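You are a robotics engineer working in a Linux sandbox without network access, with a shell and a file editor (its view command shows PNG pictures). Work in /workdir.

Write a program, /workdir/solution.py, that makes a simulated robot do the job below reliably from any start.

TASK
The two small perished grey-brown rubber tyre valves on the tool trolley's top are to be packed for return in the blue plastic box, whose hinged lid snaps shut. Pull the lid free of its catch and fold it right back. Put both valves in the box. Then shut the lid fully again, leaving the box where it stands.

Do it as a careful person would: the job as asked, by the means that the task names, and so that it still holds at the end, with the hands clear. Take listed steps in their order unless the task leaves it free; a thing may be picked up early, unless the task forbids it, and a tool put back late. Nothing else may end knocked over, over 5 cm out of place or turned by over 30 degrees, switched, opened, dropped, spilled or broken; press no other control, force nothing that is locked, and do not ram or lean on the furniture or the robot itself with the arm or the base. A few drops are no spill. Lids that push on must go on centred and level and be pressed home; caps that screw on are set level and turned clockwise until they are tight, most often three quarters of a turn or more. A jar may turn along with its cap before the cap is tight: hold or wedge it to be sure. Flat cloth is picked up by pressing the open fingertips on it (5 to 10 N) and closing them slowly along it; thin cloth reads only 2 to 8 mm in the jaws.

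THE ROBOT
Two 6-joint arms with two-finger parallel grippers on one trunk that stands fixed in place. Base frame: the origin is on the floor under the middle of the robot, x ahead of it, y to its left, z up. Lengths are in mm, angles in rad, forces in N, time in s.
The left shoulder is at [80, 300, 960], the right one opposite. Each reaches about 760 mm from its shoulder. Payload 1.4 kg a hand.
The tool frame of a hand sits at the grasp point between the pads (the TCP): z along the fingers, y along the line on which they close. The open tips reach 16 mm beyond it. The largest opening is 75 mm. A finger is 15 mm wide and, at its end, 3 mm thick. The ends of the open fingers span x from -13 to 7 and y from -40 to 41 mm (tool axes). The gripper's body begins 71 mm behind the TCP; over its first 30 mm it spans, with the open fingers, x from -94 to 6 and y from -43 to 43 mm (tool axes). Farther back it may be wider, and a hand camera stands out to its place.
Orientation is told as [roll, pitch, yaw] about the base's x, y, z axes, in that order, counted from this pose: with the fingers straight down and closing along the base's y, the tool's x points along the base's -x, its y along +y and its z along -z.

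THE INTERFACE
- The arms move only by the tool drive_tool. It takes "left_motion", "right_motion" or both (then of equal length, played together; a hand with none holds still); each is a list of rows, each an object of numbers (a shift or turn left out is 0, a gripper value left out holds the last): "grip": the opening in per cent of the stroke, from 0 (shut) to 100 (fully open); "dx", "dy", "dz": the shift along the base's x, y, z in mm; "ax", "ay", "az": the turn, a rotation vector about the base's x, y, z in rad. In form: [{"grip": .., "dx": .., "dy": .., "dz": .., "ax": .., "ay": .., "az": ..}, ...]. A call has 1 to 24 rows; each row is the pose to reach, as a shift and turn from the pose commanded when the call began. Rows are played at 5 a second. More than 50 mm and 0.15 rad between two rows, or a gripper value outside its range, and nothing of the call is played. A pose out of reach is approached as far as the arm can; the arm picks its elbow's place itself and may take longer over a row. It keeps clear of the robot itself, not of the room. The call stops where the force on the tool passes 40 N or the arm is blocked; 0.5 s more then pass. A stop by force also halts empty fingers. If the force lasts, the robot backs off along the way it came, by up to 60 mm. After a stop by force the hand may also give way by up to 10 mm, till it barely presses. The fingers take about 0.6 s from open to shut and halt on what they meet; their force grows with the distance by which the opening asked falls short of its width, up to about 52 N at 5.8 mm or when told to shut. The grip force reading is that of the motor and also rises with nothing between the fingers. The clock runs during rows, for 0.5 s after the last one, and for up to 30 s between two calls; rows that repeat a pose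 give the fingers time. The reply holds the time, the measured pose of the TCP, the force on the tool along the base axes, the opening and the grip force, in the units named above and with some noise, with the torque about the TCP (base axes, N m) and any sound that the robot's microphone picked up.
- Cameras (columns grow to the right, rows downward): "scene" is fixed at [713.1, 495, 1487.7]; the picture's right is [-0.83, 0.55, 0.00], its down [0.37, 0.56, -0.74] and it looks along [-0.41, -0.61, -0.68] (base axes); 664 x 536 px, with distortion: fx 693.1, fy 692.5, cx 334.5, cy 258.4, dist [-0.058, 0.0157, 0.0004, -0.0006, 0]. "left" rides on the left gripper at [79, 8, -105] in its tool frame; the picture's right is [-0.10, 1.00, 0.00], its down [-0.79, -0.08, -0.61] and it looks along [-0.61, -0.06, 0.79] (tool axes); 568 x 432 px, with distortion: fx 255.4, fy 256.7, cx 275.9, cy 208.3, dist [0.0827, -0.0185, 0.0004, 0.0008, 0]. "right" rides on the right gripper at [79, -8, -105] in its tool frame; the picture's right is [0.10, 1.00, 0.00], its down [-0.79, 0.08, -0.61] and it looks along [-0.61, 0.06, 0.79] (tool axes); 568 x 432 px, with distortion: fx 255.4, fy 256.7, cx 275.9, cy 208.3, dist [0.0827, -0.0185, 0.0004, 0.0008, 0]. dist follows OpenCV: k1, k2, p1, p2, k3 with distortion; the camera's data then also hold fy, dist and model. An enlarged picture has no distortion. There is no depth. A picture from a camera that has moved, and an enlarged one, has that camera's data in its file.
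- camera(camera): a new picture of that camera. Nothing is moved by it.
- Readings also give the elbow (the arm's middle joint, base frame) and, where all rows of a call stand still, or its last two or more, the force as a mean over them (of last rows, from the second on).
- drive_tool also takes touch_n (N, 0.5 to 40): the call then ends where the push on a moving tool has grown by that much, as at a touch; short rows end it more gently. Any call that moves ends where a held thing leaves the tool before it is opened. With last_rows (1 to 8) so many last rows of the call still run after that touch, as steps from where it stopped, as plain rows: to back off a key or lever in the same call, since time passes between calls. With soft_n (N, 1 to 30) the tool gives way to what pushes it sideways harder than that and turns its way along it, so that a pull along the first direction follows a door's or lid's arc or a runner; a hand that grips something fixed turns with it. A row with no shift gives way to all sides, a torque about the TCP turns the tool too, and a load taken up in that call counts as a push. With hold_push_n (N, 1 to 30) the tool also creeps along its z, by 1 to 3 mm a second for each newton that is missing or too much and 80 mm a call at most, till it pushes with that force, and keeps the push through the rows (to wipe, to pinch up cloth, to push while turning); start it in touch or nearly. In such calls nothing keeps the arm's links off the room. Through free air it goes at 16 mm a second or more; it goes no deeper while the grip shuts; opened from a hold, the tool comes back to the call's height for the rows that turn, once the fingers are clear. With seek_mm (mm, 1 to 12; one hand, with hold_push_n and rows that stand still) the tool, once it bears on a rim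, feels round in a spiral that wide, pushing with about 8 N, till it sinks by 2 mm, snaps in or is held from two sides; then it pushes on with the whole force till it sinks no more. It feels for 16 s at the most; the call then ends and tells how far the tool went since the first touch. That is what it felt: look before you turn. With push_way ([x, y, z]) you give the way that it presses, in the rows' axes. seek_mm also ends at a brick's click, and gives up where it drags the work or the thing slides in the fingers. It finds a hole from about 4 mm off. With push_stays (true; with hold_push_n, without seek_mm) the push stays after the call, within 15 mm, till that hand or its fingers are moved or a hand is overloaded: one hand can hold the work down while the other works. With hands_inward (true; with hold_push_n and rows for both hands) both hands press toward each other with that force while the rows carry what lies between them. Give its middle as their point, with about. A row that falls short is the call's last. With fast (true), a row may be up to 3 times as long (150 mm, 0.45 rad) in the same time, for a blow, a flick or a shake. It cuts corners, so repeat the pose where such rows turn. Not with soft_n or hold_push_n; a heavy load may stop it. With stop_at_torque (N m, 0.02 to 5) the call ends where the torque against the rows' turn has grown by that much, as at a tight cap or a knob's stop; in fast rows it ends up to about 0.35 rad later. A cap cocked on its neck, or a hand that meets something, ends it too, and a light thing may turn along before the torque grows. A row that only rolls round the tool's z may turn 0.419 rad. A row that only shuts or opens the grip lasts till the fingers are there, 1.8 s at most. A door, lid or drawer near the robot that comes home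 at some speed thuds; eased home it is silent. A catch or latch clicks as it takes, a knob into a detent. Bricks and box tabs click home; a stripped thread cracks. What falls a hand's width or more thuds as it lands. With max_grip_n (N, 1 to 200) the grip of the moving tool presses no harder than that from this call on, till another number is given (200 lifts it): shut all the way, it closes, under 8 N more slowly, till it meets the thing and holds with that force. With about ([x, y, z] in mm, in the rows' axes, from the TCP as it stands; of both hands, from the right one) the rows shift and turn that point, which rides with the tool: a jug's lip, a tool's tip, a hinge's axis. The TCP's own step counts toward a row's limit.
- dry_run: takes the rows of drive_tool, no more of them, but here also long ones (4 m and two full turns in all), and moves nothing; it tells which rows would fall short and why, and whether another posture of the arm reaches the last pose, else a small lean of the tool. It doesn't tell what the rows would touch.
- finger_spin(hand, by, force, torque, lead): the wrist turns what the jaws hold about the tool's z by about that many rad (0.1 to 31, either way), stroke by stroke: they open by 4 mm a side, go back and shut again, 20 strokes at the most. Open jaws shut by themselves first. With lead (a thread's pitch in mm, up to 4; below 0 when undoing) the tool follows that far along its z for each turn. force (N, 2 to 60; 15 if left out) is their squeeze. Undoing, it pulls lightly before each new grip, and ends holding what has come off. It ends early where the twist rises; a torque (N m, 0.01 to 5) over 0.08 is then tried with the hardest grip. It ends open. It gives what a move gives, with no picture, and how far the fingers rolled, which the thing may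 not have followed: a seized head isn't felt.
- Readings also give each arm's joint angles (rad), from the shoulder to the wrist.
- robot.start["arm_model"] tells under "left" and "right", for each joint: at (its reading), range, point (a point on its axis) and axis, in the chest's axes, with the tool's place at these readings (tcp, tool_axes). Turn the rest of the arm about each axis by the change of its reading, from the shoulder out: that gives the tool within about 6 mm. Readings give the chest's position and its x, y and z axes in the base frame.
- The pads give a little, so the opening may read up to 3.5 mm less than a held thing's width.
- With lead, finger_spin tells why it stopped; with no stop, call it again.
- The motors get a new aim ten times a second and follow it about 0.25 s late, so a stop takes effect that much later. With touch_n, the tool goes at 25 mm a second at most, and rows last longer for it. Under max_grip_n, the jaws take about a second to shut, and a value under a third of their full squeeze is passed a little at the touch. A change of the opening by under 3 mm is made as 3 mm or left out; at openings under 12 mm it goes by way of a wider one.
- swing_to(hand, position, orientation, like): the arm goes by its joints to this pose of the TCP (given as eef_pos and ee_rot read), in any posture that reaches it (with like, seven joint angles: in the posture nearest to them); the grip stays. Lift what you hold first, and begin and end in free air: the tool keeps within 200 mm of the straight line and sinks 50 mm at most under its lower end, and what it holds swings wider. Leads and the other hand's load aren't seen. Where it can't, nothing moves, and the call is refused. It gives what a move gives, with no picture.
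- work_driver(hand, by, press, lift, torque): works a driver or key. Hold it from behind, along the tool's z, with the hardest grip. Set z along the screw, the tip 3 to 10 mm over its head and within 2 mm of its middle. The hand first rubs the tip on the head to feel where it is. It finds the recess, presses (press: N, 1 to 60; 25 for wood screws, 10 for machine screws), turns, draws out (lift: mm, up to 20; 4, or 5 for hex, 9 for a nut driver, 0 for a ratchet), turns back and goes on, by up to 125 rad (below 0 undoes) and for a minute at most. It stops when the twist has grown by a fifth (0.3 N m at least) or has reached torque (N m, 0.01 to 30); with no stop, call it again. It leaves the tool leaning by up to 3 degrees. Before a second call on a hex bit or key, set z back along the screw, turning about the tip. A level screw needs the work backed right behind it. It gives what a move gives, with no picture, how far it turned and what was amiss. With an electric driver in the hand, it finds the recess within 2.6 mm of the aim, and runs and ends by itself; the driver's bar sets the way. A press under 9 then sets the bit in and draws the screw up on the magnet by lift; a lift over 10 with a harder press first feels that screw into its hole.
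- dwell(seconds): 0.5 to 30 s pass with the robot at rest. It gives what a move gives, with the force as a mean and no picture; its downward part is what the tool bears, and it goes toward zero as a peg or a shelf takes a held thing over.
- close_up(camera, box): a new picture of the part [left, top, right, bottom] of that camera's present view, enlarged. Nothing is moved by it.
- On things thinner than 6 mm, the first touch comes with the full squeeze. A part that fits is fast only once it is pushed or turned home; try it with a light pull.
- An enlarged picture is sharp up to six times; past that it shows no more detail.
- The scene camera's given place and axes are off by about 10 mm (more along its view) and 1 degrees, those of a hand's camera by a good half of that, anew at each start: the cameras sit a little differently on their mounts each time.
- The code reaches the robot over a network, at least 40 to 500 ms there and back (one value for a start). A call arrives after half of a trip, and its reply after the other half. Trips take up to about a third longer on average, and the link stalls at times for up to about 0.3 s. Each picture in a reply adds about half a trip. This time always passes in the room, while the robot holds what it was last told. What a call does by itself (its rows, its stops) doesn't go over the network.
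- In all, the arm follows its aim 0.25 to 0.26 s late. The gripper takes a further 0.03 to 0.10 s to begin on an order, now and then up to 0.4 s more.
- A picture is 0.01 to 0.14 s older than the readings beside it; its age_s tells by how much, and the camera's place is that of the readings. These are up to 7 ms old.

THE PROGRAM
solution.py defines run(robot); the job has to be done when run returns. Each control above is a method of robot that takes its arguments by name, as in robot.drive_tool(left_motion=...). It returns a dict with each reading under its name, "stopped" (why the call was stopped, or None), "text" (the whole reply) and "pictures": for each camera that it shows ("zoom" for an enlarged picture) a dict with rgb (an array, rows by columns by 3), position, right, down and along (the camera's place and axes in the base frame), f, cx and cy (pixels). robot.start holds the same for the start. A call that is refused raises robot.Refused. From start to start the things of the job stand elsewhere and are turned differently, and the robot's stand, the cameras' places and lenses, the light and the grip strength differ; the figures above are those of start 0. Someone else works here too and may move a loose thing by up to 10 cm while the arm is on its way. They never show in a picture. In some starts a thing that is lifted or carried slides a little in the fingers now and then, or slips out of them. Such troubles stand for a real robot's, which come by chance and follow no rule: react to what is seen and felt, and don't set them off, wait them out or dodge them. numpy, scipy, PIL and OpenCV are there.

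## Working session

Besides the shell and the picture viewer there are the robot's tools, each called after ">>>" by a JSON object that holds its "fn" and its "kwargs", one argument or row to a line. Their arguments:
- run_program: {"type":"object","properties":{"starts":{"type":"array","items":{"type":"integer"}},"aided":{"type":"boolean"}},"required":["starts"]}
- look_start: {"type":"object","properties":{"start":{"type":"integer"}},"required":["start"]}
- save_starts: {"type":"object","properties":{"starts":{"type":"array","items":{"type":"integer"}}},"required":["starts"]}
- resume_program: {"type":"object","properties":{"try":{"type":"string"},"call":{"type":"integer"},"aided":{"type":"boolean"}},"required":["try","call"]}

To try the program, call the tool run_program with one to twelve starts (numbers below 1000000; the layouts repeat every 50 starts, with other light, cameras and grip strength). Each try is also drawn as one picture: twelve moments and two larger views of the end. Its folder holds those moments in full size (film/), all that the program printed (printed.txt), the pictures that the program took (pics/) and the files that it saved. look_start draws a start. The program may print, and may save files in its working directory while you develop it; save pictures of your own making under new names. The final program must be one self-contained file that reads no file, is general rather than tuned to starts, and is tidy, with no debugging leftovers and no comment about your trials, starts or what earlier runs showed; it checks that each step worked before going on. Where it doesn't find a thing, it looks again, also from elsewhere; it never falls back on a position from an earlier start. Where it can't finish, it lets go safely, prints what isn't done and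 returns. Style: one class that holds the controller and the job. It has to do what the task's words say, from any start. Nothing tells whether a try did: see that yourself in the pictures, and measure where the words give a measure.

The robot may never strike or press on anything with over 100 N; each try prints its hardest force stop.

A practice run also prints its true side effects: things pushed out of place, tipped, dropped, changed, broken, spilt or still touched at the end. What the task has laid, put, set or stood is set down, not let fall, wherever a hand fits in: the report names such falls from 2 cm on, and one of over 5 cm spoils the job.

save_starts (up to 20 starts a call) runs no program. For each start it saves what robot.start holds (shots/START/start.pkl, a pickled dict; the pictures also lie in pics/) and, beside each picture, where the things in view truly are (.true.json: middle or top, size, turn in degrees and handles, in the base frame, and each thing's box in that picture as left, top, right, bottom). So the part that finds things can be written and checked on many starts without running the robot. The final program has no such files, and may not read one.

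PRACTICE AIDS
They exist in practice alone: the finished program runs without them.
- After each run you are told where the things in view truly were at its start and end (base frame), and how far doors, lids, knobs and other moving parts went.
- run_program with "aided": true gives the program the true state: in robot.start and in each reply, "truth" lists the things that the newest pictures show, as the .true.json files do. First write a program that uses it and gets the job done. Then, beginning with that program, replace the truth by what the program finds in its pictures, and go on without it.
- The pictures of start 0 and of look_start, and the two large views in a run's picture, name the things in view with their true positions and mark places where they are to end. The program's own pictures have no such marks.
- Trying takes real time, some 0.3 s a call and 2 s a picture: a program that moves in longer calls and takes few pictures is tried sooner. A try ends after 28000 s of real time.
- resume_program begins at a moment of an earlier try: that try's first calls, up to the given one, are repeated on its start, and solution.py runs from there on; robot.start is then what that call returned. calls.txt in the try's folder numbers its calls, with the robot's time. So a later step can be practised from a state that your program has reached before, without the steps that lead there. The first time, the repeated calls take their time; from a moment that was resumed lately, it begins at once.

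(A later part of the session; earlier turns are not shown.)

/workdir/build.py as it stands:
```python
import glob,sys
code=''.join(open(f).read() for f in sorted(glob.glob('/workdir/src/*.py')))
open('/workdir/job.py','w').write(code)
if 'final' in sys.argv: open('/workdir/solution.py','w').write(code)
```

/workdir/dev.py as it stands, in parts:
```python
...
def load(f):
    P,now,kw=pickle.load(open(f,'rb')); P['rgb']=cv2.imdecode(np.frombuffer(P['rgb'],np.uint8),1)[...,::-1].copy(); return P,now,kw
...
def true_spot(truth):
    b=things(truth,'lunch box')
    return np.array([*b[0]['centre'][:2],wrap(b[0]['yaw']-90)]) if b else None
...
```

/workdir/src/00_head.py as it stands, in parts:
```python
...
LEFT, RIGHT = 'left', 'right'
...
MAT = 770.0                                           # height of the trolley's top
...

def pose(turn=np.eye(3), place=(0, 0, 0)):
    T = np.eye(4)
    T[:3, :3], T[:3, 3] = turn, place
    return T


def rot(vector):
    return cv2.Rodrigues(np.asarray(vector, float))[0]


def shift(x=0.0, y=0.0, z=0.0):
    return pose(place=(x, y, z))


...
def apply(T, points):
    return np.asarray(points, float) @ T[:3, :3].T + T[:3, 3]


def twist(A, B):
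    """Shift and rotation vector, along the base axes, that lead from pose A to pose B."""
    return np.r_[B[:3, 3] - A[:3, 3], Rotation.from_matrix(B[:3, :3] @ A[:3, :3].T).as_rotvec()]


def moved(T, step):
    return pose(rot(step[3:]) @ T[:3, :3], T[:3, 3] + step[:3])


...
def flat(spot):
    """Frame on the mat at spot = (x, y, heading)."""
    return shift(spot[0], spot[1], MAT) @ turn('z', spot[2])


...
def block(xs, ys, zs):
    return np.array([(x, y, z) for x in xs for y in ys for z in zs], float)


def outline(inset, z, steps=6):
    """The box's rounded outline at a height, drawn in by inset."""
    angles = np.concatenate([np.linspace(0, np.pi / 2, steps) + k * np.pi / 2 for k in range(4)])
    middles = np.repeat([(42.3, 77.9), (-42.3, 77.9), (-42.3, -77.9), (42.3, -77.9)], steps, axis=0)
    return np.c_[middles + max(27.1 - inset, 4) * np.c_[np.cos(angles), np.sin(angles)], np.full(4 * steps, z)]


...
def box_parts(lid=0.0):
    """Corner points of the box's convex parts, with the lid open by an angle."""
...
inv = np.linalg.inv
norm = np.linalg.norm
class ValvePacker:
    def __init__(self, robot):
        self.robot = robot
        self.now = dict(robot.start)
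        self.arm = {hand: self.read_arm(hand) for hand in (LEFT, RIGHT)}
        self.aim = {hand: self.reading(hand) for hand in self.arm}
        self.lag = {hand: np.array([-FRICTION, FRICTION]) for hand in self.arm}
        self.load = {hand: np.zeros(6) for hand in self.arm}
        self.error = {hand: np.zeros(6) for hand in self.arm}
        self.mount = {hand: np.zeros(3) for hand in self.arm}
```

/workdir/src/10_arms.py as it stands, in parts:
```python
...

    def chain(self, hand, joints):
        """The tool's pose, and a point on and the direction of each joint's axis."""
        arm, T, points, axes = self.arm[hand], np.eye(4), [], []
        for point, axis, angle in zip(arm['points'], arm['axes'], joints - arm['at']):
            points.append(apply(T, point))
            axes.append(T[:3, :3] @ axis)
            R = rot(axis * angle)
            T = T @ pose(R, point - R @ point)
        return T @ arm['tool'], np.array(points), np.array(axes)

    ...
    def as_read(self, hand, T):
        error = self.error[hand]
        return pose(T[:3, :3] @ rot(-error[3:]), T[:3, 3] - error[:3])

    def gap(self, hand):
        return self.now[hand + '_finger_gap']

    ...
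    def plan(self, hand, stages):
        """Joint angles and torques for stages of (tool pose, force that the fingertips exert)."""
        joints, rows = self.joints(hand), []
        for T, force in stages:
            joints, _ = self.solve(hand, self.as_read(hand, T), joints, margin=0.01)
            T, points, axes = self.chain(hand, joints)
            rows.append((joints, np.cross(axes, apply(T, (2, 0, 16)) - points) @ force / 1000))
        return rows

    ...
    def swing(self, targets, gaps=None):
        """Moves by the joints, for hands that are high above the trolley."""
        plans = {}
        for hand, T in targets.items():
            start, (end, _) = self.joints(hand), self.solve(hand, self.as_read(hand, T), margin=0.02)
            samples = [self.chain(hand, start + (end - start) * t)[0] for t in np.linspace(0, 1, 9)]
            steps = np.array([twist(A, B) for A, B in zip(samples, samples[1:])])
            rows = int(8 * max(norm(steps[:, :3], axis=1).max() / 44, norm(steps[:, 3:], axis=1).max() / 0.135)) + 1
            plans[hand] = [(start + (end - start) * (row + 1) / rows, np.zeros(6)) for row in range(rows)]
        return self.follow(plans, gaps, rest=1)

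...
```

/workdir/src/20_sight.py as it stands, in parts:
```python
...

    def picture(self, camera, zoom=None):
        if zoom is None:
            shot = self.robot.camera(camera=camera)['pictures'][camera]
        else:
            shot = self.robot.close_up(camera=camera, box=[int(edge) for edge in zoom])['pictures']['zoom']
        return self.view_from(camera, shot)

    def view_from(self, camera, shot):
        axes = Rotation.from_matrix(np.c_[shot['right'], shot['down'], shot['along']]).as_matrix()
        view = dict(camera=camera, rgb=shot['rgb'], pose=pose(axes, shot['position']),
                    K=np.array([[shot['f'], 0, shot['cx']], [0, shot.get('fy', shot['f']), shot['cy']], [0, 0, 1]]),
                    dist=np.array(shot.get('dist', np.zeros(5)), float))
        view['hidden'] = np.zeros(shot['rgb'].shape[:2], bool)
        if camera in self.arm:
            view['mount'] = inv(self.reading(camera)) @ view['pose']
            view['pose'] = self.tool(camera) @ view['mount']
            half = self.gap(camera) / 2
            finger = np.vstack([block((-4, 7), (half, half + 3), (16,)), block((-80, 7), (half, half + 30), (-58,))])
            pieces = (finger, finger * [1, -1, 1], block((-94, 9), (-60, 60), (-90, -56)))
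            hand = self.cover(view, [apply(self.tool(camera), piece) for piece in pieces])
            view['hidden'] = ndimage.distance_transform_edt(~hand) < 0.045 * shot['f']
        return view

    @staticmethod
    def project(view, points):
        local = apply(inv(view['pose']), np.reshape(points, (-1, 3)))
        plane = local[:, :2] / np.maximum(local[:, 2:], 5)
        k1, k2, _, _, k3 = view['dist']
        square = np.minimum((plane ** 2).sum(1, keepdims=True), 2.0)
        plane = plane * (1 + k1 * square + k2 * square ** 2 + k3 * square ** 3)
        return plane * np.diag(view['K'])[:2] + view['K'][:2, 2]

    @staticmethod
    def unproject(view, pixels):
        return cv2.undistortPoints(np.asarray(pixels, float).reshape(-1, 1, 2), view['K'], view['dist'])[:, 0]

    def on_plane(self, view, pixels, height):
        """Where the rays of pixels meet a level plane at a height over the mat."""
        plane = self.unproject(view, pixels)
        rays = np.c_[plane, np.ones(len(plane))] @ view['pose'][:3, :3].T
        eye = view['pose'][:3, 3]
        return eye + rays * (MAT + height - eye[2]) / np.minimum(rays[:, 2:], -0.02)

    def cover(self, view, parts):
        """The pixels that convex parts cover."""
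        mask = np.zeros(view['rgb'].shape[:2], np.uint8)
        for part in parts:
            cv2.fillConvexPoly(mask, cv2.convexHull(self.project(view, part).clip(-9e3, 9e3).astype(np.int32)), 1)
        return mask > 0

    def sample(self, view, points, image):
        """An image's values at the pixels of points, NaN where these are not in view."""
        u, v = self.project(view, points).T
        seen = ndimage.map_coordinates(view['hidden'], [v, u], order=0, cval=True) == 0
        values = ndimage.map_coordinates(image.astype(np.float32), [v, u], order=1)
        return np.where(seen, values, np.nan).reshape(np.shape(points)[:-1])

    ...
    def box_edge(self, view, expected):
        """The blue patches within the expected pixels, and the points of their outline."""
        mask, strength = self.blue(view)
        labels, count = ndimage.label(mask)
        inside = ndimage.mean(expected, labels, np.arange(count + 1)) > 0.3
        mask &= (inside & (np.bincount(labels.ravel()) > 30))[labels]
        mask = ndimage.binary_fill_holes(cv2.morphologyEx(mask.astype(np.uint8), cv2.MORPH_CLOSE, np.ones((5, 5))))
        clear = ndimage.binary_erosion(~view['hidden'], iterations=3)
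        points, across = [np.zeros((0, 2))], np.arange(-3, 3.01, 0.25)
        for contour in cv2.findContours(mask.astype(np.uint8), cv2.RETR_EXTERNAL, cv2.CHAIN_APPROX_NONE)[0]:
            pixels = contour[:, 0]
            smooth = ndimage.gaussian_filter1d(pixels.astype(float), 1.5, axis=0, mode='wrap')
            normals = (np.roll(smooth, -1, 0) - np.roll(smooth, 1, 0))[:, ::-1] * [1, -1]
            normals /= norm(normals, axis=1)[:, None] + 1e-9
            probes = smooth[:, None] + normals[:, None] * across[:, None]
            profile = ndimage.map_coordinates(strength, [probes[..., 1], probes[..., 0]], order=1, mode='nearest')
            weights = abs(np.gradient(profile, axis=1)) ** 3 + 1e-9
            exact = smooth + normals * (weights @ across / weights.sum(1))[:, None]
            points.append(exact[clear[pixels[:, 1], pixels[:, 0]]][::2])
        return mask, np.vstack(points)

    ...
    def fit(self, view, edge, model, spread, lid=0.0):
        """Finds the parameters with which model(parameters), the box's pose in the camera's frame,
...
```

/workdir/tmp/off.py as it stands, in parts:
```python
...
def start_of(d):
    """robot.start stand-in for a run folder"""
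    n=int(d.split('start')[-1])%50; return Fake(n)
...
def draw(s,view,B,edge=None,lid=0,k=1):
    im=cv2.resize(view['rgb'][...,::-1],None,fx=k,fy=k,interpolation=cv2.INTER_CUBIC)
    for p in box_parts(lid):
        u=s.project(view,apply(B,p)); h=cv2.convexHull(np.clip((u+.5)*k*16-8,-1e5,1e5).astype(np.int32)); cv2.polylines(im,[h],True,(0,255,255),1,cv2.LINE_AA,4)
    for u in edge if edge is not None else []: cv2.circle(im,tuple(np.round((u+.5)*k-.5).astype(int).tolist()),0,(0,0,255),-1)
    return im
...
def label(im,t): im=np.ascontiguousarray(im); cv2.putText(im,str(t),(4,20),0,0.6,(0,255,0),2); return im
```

```bash
cd /workdir && python - <<'E'
p='src/00_head.py'; s=open(p).read()
s=s.replace('''        self.error = {hand: np.zeros(6) for hand in self.arm}
        self.mount = {hand: np.zeros(3) for hand in self.arm}
''','''        self.state = np.zeros(36)
        self.spread = np.diag(np.r_[ARM_DOUBT, ARM_DOUBT, np.ones(6)] ** 2)
''').replace('''

def pose(turn''','''
# What the pictures are to tell. For each arm: the offsets of its six joints, the shift of its foot,
# and the shift and turn of its camera. Then the box's spot (x, y, heading) now and at the outset.
ARM = {LEFT: slice(0, 15), RIGHT: slice(15, 30)}
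BOX, HOME = slice(30, 33), slice(33, 36)
ARM_DOUBT = np.array([0.5, 0.5, 0.5, 3, 1.3, 2.5, 5, 5, 5, 3.5, 3.5, 3.5, 0.4, 0.4, 0.4])
VIEW_DOUBT = np.array([0.8, 0.8, 0.8, 0.15, 0.15, 0.15])


def pose(turn''',1).replace('''def moved(T, step):''','''def nudge(step):
    """Pose from a shift and a rotation vector in degrees."""
    return pose(rot(np.radians(step[3:])), step[:3])


def nudge_of(T):
    return np.r_[T[:3, 3], np.degrees(Rotation.from_matrix(T[:3, :3]).as_rotvec())]


def moved(T, step):''')
open(p,'w').write(s)
p='src/10_arms.py'; s=open(p).read()
a=s.index('    def chain('); b=s.index('    def gap(')
s=s[:a]+'''    def chain(self, hand, joints, state=None):
        """The tool's pose, and a point on and the direction of each joint's axis: as the motors
        read them or, given a state, as they truly are."""
        arm, T, points, axes = self.arm[hand], np.eye(4), [], []
        if state is not None:
            offsets = np.radians(state[ARM[hand]][:6])
            levers = np.cross(arm['axes'], arm['tool'][:3, 3] - arm['points'])
            T, joints = shift(*state[ARM[hand]][6:9] - offsets @ levers), joints + offsets
        for point, axis, angle in zip(arm['points'], arm['axes'], joints - arm['at']):
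            points.append(apply(T, point))
            axes.append(T[:3, :3] @ axis)
            R = rot(axis * angle)
            T = T @ pose(R, point - R @ point)
        return T @ arm['tool'], np.array(points), np.array(axes)

    def solve(self, hand, target, state, seed=None, margin=0.01):
        """Joint angles for a pose of the tool, and by how much they miss it."""
        low, high = self.arm[hand]['range']
        joints = self.arm[hand]['at'] if seed is None else seed
        for _ in range(40):
            T, points, axes = self.chain(hand, joints, state)
            miss = twist(T, target) * [1, 1, 1, 200, 200, 200]
            J = np.vstack([np.cross(axes, T[:3, 3] - points).T, 200 * axes.T])
            step = np.linalg.solve(J.T @ J + 60 * np.eye(6), J.T @ miss)
            before, joints = joints, np.clip(joints + step / max(1, abs(step).max() / 0.4), low + margin, high - margin)
            if abs(joints - before).max() < 2e-4:
                break
        return joints, norm(miss)

    def reaches(self, hand, target, margin=0.06):
        return self.solve(hand, target, self.state, margin=margin)[1] < 1

    def reading(self, hand):
        R = Rotation.from_euler('xyz', self.now[hand + '_ee_rot']).as_matrix()
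        return pose(R @ np.diag([-1.0, 1.0, -1.0]), self.now[hand + '_eef_pos'])

    def joints(self, hand, T=None):
        seed = np.array(self.now[hand + '_joint angles'])[[0, 1, 3, 4, 5, 6]]
        return self.solve(hand, self.reading(hand) if T is None else T, None, seed, margin=-0.2)[0]

    def tool(self, hand):
        return self.chain(hand, self.joints(hand), self.state)[0]

'''+s[b:]
s=s.replace('''joints, _ = self.solve(hand, self.as_read(hand, T), joints, margin=0.01)
            T, points, axes = self.chain(hand, joints)''','''joints, _ = self.solve(hand, T, self.state, joints)
            T, points, axes = self.chain(hand, joints, self.state)''').replace("self.solve(hand, self.as_read(hand, T), margin=0.02)","self.solve(hand, T, self.state, margin=0.04)")
open(p,'w').write(s)
p='src/20_sight.py'; s=open(p).read()
a=s.index('    def view_from('); b=s.index('    @staticmethod\n    def project')
s=s[:a]+'''    def view_from(self, hand, shot):
        axes = Rotation.from_matrix(np.c_[shot['right'], shot['down'], shot['along']]).as_matrix()
        lens = np.array([[shot['f'], 0, shot['cx']], [0, shot.get('fy', shot['f']), shot['cy']], [0, 0, 1]])
        view = dict(hand=hand, rgb=shot['rgb'], K=lens, dist=np.array(shot.get('dist', np.zeros(5)), float),
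                    joints=self.joints(hand), mount=inv(self.reading(hand)) @ pose(axes, shot['position']))
        half = self.gap(hand) / 2
        finger = np.vstack([block((-4, 7), (half, half + 3), (16,)), block((-80, 7), (half, half + 30), (-58,))])
        pieces = (finger, finger * [1, -1, 1], block((-94, 9), (-60, 60), (-90, -56)))
        own = self.cover(view, [apply(self.tool(hand), piece) for piece in pieces])
        view['hidden'] = ndimage.distance_transform_edt(~own) < 0.05 * shot['f']
        return view

    def eye(self, view, state=None):
        state = self.state if state is None else state
        hand = view['hand']
        return self.chain(hand, view['joints'], state)[0] @ view['mount'] @ nudge(state[ARM[hand]][9:])

'''+s[b:]
s=s.replace('''    def picture(self, camera, zoom=None):
        if zoom is None:
            shot = self.robot.camera(camera=camera)['pictures'][camera]
        else:
            shot = self.robot.close_up(camera=camera, box=[int(edge) for edge in zoom])['pictures']['zoom']
        return self.view_from(camera, shot)
''','''    def picture(self, hand):
        return self.view_from(hand, self.robot.camera(camera=hand)['pictures'][hand])
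''').replace('''    @staticmethod
    def project(view, points):
        local = apply(inv(view['pose'])''','''    def project(self, view, points):
        local = apply(inv(self.eye(view))''').replace('''        plane = self.unproject(view, pixels)
        rays = np.c_[plane, np.ones(len(plane))] @ view['pose'][:3, :3].T
        eye = view['pose'][:3, 3]
        return eye + rays * (MAT + height - eye[2]) / np.minimum(rays[:, 2:], -0.02)''','''        plane, eye = self.unproject(view, pixels), self.eye(view)
        rays = np.c_[plane, np.ones(len(plane))] @ eye[:3, :3].T
        return eye[:3, 3] + rays * (MAT + height - eye[2, 3]) / np.minimum(rays[:, 2:], -0.02)''')
a=s.index('    @staticmethod\n    def blue'); b=s.index('        clear = ndimage.binary_erosion')
s=s[:a]+'''    @staticmethod
    def blue(view, expected=True):
        """The pixels that have the colour found where the box is expected, and how blue each pixel is."""
        red, green, blue = cv2.GaussianBlur(view['rgb'].astype(np.float32), (0, 0), 0.7).transpose(2, 0, 1)
        depth = (blue - red) / (blue + 1)
        bluish = (blue - red > 18) & (green > 0.3 * blue) & (green < 0.9 * blue)
        sure = bluish & (depth > 0.42) & expected
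        if sure.sum() < 50:
            return sure, blue - red
        mask = bluish & (depth > max(0.77 * np.median(depth[sure]), 0.36))
        glint = (blue > min(1.12 * np.percentile(blue[sure], 70), 250)) & (blue - red > 25)
        return ndimage.binary_opening(mask | glint, np.ones((3, 3))), blue - 0.7 * red

    def box_edge(self, view, expected):
        """The blue patches that lie mostly on the expected pixels, and the points of their outline."""
        mask, strength = self.blue(view, expected)
        labels, count = ndimage.label(mask & (ndimage.distance_transform_edt(~expected) < 45))
        sizes = np.bincount(labels.ravel())
        mask &= ((np.bincount(labels.ravel(), expected.ravel()) > 0.3 * sizes) & (sizes > 30))[labels] & (labels > 0)
        mask = ndimage.binary_fill_holes(cv2.morphologyEx(mask.astype(np.uint8), cv2.MORPH_CLOSE, np.ones((5, 5))))
'''+s[b:]
s=s.replace("labels, count = ndimage.label(mask &","labels, _ = ndimage.label(mask &")
s+='''    def explain(self, view, spot_doubt=(0, 0, 0), lid=0.0, learn=True):
        """Fits the box to a view from about where it is believed to be. Returns how well it fits,
        from 0 to 1; a good fit corrects the box's spot and the arms' errors."""
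        def relative(state):
            return inv(self.eye(view, state)) @ flat(state[BOX])

        spread = self.spread.copy()
        spread[BOX, BOX] += np.diag(np.square(spot_doubt))
        mask, edge = self.box_edge(view, self.box_pixels(view, flat(self.state[BOX]), lid))
        if len(edge) < 40:
            return 0.0
        before = relative(self.state)
        slopes = np.array([nudge_of(relative(self.state + step) @ inv(before))
                           for step in 0.01 * np.eye(len(self.state))]).T / 0.01
        doubt = slopes @ spread @ slopes.T + np.diag(VIEW_DOUBT ** 2)
        step, doubt_left, miss = self.fit(view, edge, lambda x: nudge(x) @ before, doubt, lid)
        seen = nudge(step) @ before
        drawn, shown = self.box_pixels(view, self.eye(view) @ seen, lid), ~view['hidden']
        overlap = (drawn & mask & shown).sum() / max(((drawn | mask) & shown).sum(), 1)
        quality = overlap * (0.7 + 0.3 * (abs(miss) < 1.2).mean()) * (step @ inv(doubt) @ step < 60)
        if learn and quality > GOOD_FIT:
            gain = spread @ slopes.T @ inv(doubt)
            state = self.state + gain @ step
            explained = (slopes @ gain @ step)
            self.state = state + gain @ (nudge_of(nudge(explained) @ before @ inv(relative(state))))
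            self.spread = spread - gain @ (doubt - doubt_left) @ gain.T
        view['box'], view['edge'], view['miss'], view['chi'] = self.eye(view) @ seen, edge, miss, step @ inv(doubt) @ step
        return quality

    def box_pixels(self, view, box, lid=0.0):
        return self.cover(view, [apply(box, part) for part in box_parts(lid)])

    def tab_lead(self, view):
        """How much more the wall taken for the front looks like it than like the rear: the front has
        its tab and catch in the middle, the rear has hinges toward both ends."""
        ys, zs = np.arange(-74, 75, 2.0), np.arange(24, 58, 1.0)
        brightness = np.log(cv2.GaussianBlur(view['rgb'].astype(np.float32), (0, 0), 0.6)[..., 1:].sum(2) + 20)
        eye, lead = apply(inv(view['box']), self.eye(view)[:3, 3]), 0.0
        for side in (1, -1):
            if side * eye[0] > 72 + 0.1 * eye[2]:
                wall = apply(view['box'], block((side * 72,), ys, zs)).reshape(len(ys), len(zs), 3)
                busy = abs(np.diff(self.sample(view, wall, brightness), axis=1)).sum(1)
                middle, ends = busy[abs(ys) < 24], busy[abs(ys) > 42]
                if np.isfinite(middle).sum() > 8 and np.isfinite(ends).sum() > 8:
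                    lead += side * np.log(np.nanmedian(middle) / np.nanmedian(ends))
        return lead

'''
open(p,'w').write(s)
p='src/00_head.py'; s=open(p).read()
s=s.replace("VIEW_DOUBT = np.array([0.8, 0.8, 0.8, 0.15, 0.15, 0.15])\n","VIEW_DOUBT = np.array([0.8, 0.8, 0.8, 0.15, 0.15, 0.15])\nGOOD_FIT = 0.87\n"); open(p,'w').write(s)
E
python build.py && sed -i "s/    im=cv2.resize(view\['rgb'\]/    im=cv2.resize(view['rgb']/" tmp/off.py && cat >> tmp/off.py <<'E'
def views_of(d,s=None):
    s=s or ValvePacker(start_of(d)); V=[]
    for f in sorted(glob.glob(d+'/p*.pkl')):
        P,now,kw=load(f)
        if kw['camera']=='scene' or 'box' in kw: continue
        s.now.update(now); v=s.view_from(kw['camera'],P); v['truth']=now.get('truth'); v['file']=f; V.append(v)
    return s,V
E
cat > tmp/ekf.py <<'E'
from off import *
np.set_printoptions(precision=2)
for d in sorted(glob.glob('/workdir/runs/038_*')):
    for flip in(0,180):
        s,V=views_of(d); spot=true_spot(V[0]['truth']); s.state[BOX]=spot+[10,-10,4+flip]; s.spread[BOX,BOX]=np.diag([40,40,15.])**2; Q=[];L=[];C=[];I=[];E=[]
        for v in V:
            Q.append(s.explain(v)); L.append(s.tab_lead(v)); C.append(v['chi']); I.append((abs(v['miss'])<.7).mean()); E.append(s.state[BOX]-spot)
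        print(d[-3:],flip,'Q',np.array(Q),'\n      in',np.array(I))
        if not flip: print('      lead',np.array(L),'\n      chi',np.round(C),'err',E[0],E[3],E[-1])
E
cd tmp && time python ekf.py
```

```text
150 0 Q [0.99 0.91 0.97 0.98 0.98 0.98 0.96 0.98 0.93 0.98 0.98 0.99 0.99 0.98 0.98 0.98] 
      in [0.96 0.74 0.94 1.   0.97 0.94 0.92 0.98 0.79 0.99 0.95 0.97 0.99 0.92 0.93 0.93]
      lead [ 0.    0.    0.    0.    0.    0.02  0.88  0.    0.29  0.   -0.02  0.    0.    0.23  0.48  0.09] 
      chi [2. 1. 7. 3. 1. 3. 2. 0. 2. 0. 2. 2. 1. 2. 1. 1.] err [-7.54 -8.52  1.8 ] [-0.06 -0.53  1.84] [-0.46 -0.13  0.67]
150 180 Q [0.88 0.82 0.83 0.88 0.89 0.89 0.96 0.88 0.82 0.87 0.96 0.89 0.88 0.97 0.97 0.98] 
      in [0.68 0.52 0.48 0.71 0.68 0.69 0.94 0.72 0.54 0.7  0.94 0.71 0.67 0.9  0.92 0.93]
153 0 Q [0.96 0.99 0.99 0.97 0.97 0.98 0.97 0.96 0.98 0.96 0.96 0.98 0.98 0.96 0.93 0.97] 
      in [0.96 0.98 1.   0.9  0.93 0.95 0.94 0.93 0.99 0.92 0.92 0.98 0.98 0.88 0.81 0.91]
      lead [0.22 0.6  0.   0.   0.46 0.39 0.47 0.   0.66 0.17 0.   0.   0.35 0.   0.   0.  ] 
      chi [3. 4. 2. 0. 1. 2. 2. 1. 2. 0. 1. 2. 4. 3. 1. 1.] err [-6.64 -8.72 -0.97] [ 0.7  -4.13  0.55] [ 0.19 -0.65  0.94]
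153 180 Q [0.93 0.9  0.87 0.85 0.83 0.98 0.97 0.85 0.89 0.93 0.87 0.89 0.87 0.9  0.88 0.87] 
      in [0.86 0.76 0.65 0.45 0.53 0.94 0.94 0.63 0.76 0.84 0.6  0.72 0.67 0.66 0.66 0.67]
155 0 Q [0.97 0.66 0.97 0.95 0.98 0.72 0.8  0.96 0.97 0.97 0.98 0.98 0.98 0.97 0.98 0.98] 
      in [0.97 0.49 0.93 0.87 0.97 0.54 0.61 0.88 0.96 0.99 0.95 0.96 0.96 0.91 0.92 0.93]
      lead [ 0.17 -0.13 -0.09  0.    0.6   0.56  0.    0.    0.    0.16  0.43  0.57 -0.07  0.5   0.41  0.  ] 
      chi [2. 1. 1. 5. 4. 4. 6. 8. 2. 0. 1. 1. 1. 3. 2. 0.] err [ 5.56 -2.08 -0.3 ] [4.79 1.87 1.07] [2.96 1.24 0.28]
155 180 Q [0.97 0.65 0.95 0.87 0.98 0.72 0.75 0.88 0.87 0.96 0.98 0.98 0.96 0.97 0.98 0.89] 
      in [0.97 0.42 0.86 0.65 0.98 0.54 0.46 0.64 0.69 0.98 0.94 0.96 0.87 0.9  0.91 0.7 ]
159 0 Q [0.98 0.99 0.99 0.99 0.99 0.97 0.98 0.99 0.98 0.98 0.97 0.98 0.98 0.98 0.97 0.97] 
      in [0.98 0.96 0.99 0.95 0.98 0.92 0.98 0.99 0.94 0.99 0.91 0.92 0.97 0.94 0.88 0.93]
      lead [ 0.33 -0.27 -0.4   0.    0.    0.35  0.53  0.61 -0.18  0.24  0.   -0.48 -0.33  0.    0.    0.  ] 
      chi [0. 0. 3. 1. 1. 3. 0. 2. 2. 1. 2. 3. 2. 3. 1. 1.] err [ 7.4   2.26 -0.83] [ 1.71  1.52 -0.05] [ 2.34 -0.48 -0.04]
159 180 Q [0.98 0.95 0.87 0.85 0.89 0.98 0.98 0.86 0.95 0.98 0.9  0.94 0.94 0.89 0.9  0.9 ] 
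      in [0.98 0.85 0.67 0.57 0.65 0.92 0.97 0.61 0.86 0.99 0.72 0.81 0.82 0.69 0.71 0.73]
166 0 Q [0.97 0.92 0.96 0.98 0.98 0.97 0.81 0.98 0.94 0.96 0.98 0.98 0.98 0.97 0.97 0.98] 
      in [0.99 0.84 0.92 0.95 0.93 0.95 0.57 0.97 0.83 0.97 0.97 0.97 0.94 0.95 0.94 0.97]
      lead [0.16 0.95 0.21 0.   0.56 0.42 0.   0.   0.   0.18 0.14 0.26 0.24 0.43 0.42 0.  ] 
      chi [0. 2. 5. 0. 2. 2. 3. 3. 4. 0. 3. 1. 0. 2. 0. 1.] err [11.98  4.16  0.51] [1.15 0.12 0.21] [ 1.56 -0.99 -0.05]
166 180 Q [0.94 0.91 0.93 0.86 0.98 0.97 0.79 0.84 0.89 0.94 0.95 0.95 0.94 0.96 0.97 0.9 ] 
      in [0.9  0.76 0.83 0.66 0.94 0.95 0.53 0.58 0.7  0.89 0.86 0.86 0.85 0.94 0.95 0.72]
real	0m11.480s
user	0m11.498s
sys	0m0.208s
```

```bash
cd /workdir && ls && ls src tmp runs | head -120 && cat build.py && cat src/00_head.py
```

```text
__pycache__
build.py
dev.py
job.py
kit.py
lib.py
pics
plan_test.py
runs
shots
solution.py
src
start0
tmp
vis.py
runs:
002_start1
004_start5
005_start5
006_start5
007_start1
007_start13
007_start16
007_start6
008_start5
009_start25
010_start25
011_start25
012_start25
013_start25
014_start25
015_start25
016_start25
017_start25
018_start25
019_start25
020_start25
021_start25
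022_start25
023_start25
024_start2
025_start2
026_start2
027_start25
028_start25
029_start25
030_start25
031_start25
032_start25
033_start25
034_start25
035_start25
036_start50
036_start51
036_start52
036_start53
036_start55
036_start57
036_start59
036_start60
036_start61
036_start63
036_start66
036_start79
037_start100
037_start102
037_start103
037_start105
037_start109
037_start110
037_start113
037_start116
037_start122
037_start129
038_start150
038_start153
038_start155
038_start159
038_start166

src:
00_head.py
10_arms.py
20_sight.py

tmp:
ekf.py
err.pkl
err.py
err2.py
err3.py
fr2.py
fric.py
kp.py
m.png
m0.png
m1.png
mont.py
off.py
ov.py
s25b.pkl
s25c.pkl
s31.pkl
s32.pkl
s34.pkl
s35.pkl
shape.py
shape2.py
state.pkl
state25.pkl
state25b.pkl
t1.py
t2.py
t3.py
tab.py
import glob,sys
code=''.join(open(f).read() for f in sorted(glob.glob('/workdir/src/*.py')))
open('/workdir/job.py','w').write(code)
if 'final' in sys.argv: open('/workdir/solution.py','w').write(code)
"""Pack two tyre valves into the snap-lid box on the tool trolley.

Lengths are in mm, angles in degrees unless they are joint angles, forces in N. Poses are 4 x 4
matrices. The box frame lies on the mat under the box's middle, with x toward the lid's tab.
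"""
import cv2
import numpy as np
from scipy import ndimage
from scipy.spatial.transform import Rotation

LEFT, RIGHT = 'left', 'right'
UP = np.array([0.0, 0.0, 1.0])
MAT = 770.0                                           # height of the trolley's top
HINGE = np.array([-71.0, 0.0, 44.0])                  # in the box frame
STIFFNESS = np.array([80, 80, 80, 10, 10, 10.0])      # of the joints, N m per rad
FRICTION = np.array([3, 13, 10, 5, 6, 4]) * 1e-3      # by which a joint trails its aim, rad

# What the pictures are to tell. For each arm: the offsets of its six joints, the shift of its foot,
# and the shift and turn of its camera. Then the box's spot (x, y, heading) now and at the outset.
ARM = {LEFT: slice(0, 15), RIGHT: slice(15, 30)}
BOX, HOME = slice(30, 33), slice(33, 36)
ARM_DOUBT = np.array([0.5, 0.5, 0.5, 3, 1.3, 2.5, 5, 5, 5, 3.5, 3.5, 3.5, 0.4, 0.4, 0.4])
VIEW_DOUBT = np.array([0.8, 0.8, 0.8, 0.15, 0.15, 0.15])
GOOD_FIT = 0.87


def pose(turn=np.eye(3), place=(0, 0, 0)):
    T = np.eye(4)
    T[:3, :3], T[:3, 3] = turn, place
    return T


def rot(vector):
    return cv2.Rodrigues(np.asarray(vector, float))[0]


def shift(x=0.0, y=0.0, z=0.0):
    return pose(place=(x, y, z))


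def turn(axis, degrees):
    return pose(rot(np.radians(degrees) * np.eye(3)['xyz'.index(axis)]))


def apply(T, points):
    return np.asarray(points, float) @ T[:3, :3].T + T[:3, 3]


def twist(A, B):
    """Shift and rotation vector, along the base axes, that lead from pose A to pose B."""
    return np.r_[B[:3, 3] - A[:3, 3], Rotation.from_matrix(B[:3, :3] @ A[:3, :3].T).as_rotvec()]


def nudge(step):
    """Pose from a shift and a rotation vector in degrees."""
    return pose(rot(np.radians(step[3:])), step[:3])


def nudge_of(T):
    return np.r_[T[:3, 3], np.degrees(Rotation.from_matrix(T[:3, :3]).as_rotvec())]


def moved(T, step):
    return pose(rot(step[3:]) @ T[:3, :3], T[:3, 3] + step[:3])


def wrap(degrees):
    return (degrees + 180) % 360 - 180


def heading(vector):
    return np.degrees(np.arctan2(vector[1], vector[0]))


def flat(spot):
    """Frame on the mat at spot = (x, y, heading)."""
    return shift(spot[0], spot[1], MAT) @ turn('z', spot[2])


def pointing(at, bearing, tilt, roll=0.0, point=(2, 0, 16)):
    """Tool pose with a point of the fingers at a place. They point down and, by tilt, toward the
    bearing; without roll they close across the bearing and the camera rides behind them."""
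    down = pose(np.diag([-1.0, 1.0, -1.0]))
    return (shift(*at) @ turn('z', bearing) @ turn('y', -tilt) @ turn('z', roll) @ down
            @ shift(*-np.asarray(point, float)))


def block(xs, ys, zs):
    return np.array([(x, y, z) for x in xs for y in ys for z in zs], float)


def outline(inset, z, steps=6):
    """The box's rounded outline at a height, drawn in by inset."""
    angles = np.concatenate([np.linspace(0, np.pi / 2, steps) + k * np.pi / 2 for k in range(4)])
    middles = np.repeat([(42.3, 77.9), (-42.3, 77.9), (-42.3, -77.9), (42.3, -77.9)], steps, axis=0)
    return np.c_[middles + max(27.1 - inset, 4) * np.c_[np.cos(angles), np.sin(angles)], np.full(4 * steps, z)]


def rod(x, z, radius, ys):
    angles = np.arange(10) * np.pi / 5
    return np.array([(x + radius * np.cos(a), y, z + radius * np.sin(a)) for a in angles for y in ys])


def box_parts(lid=0.0):
    """Corner points of the box's convex parts, with the lid open by an angle."""
    swung = shift(*HINGE) @ turn('y', -lid) @ shift(*-HINGE)
    base = np.vstack([outline(*ring) for ring in ((9.8, 0), (6.3, 3.6), (0, 43))])
    cover = np.vstack([outline(*ring) for ring in ((0, 44.5), (2.7, 67.1), (4.3, 68.2), (9.4, 72.1), (25.1, 73.8))])
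    tab = np.vstack([rod(71.8, 50, 3.5, (-33.5, 33.5)), block((62, 71.8), (-34.5, 34.5), (47, 53))])
    return [base, apply(swung, cover), apply(swung, tab), block((60, 71.9), (-23.9, 23.9), (22.3, 42)),
            rod(-70.3, 44, 4, (38.4, 77.8)), rod(-70.3, 44, 4, (-77.8, -38.4))]


inv = np.linalg.inv
norm = np.linalg.norm


class ValvePacker:
    def __init__(self, robot):
        self.robot = robot
        self.now = dict(robot.start)
        self.arm = {hand: self.read_arm(hand) for hand in (LEFT, RIGHT)}
        self.aim = {hand: self.reading(hand) for hand in self.arm}
        self.lag = {hand: np.array([-FRICTION, FRICTION]) for hand in self.arm}
        self.load = {hand: np.zeros(6) for hand in self.arm}
        self.state = np.zeros(36)
        self.spread = np.diag(np.r_[ARM_DOUBT, ARM_DOUBT, np.ones(6)] ** 2)
```

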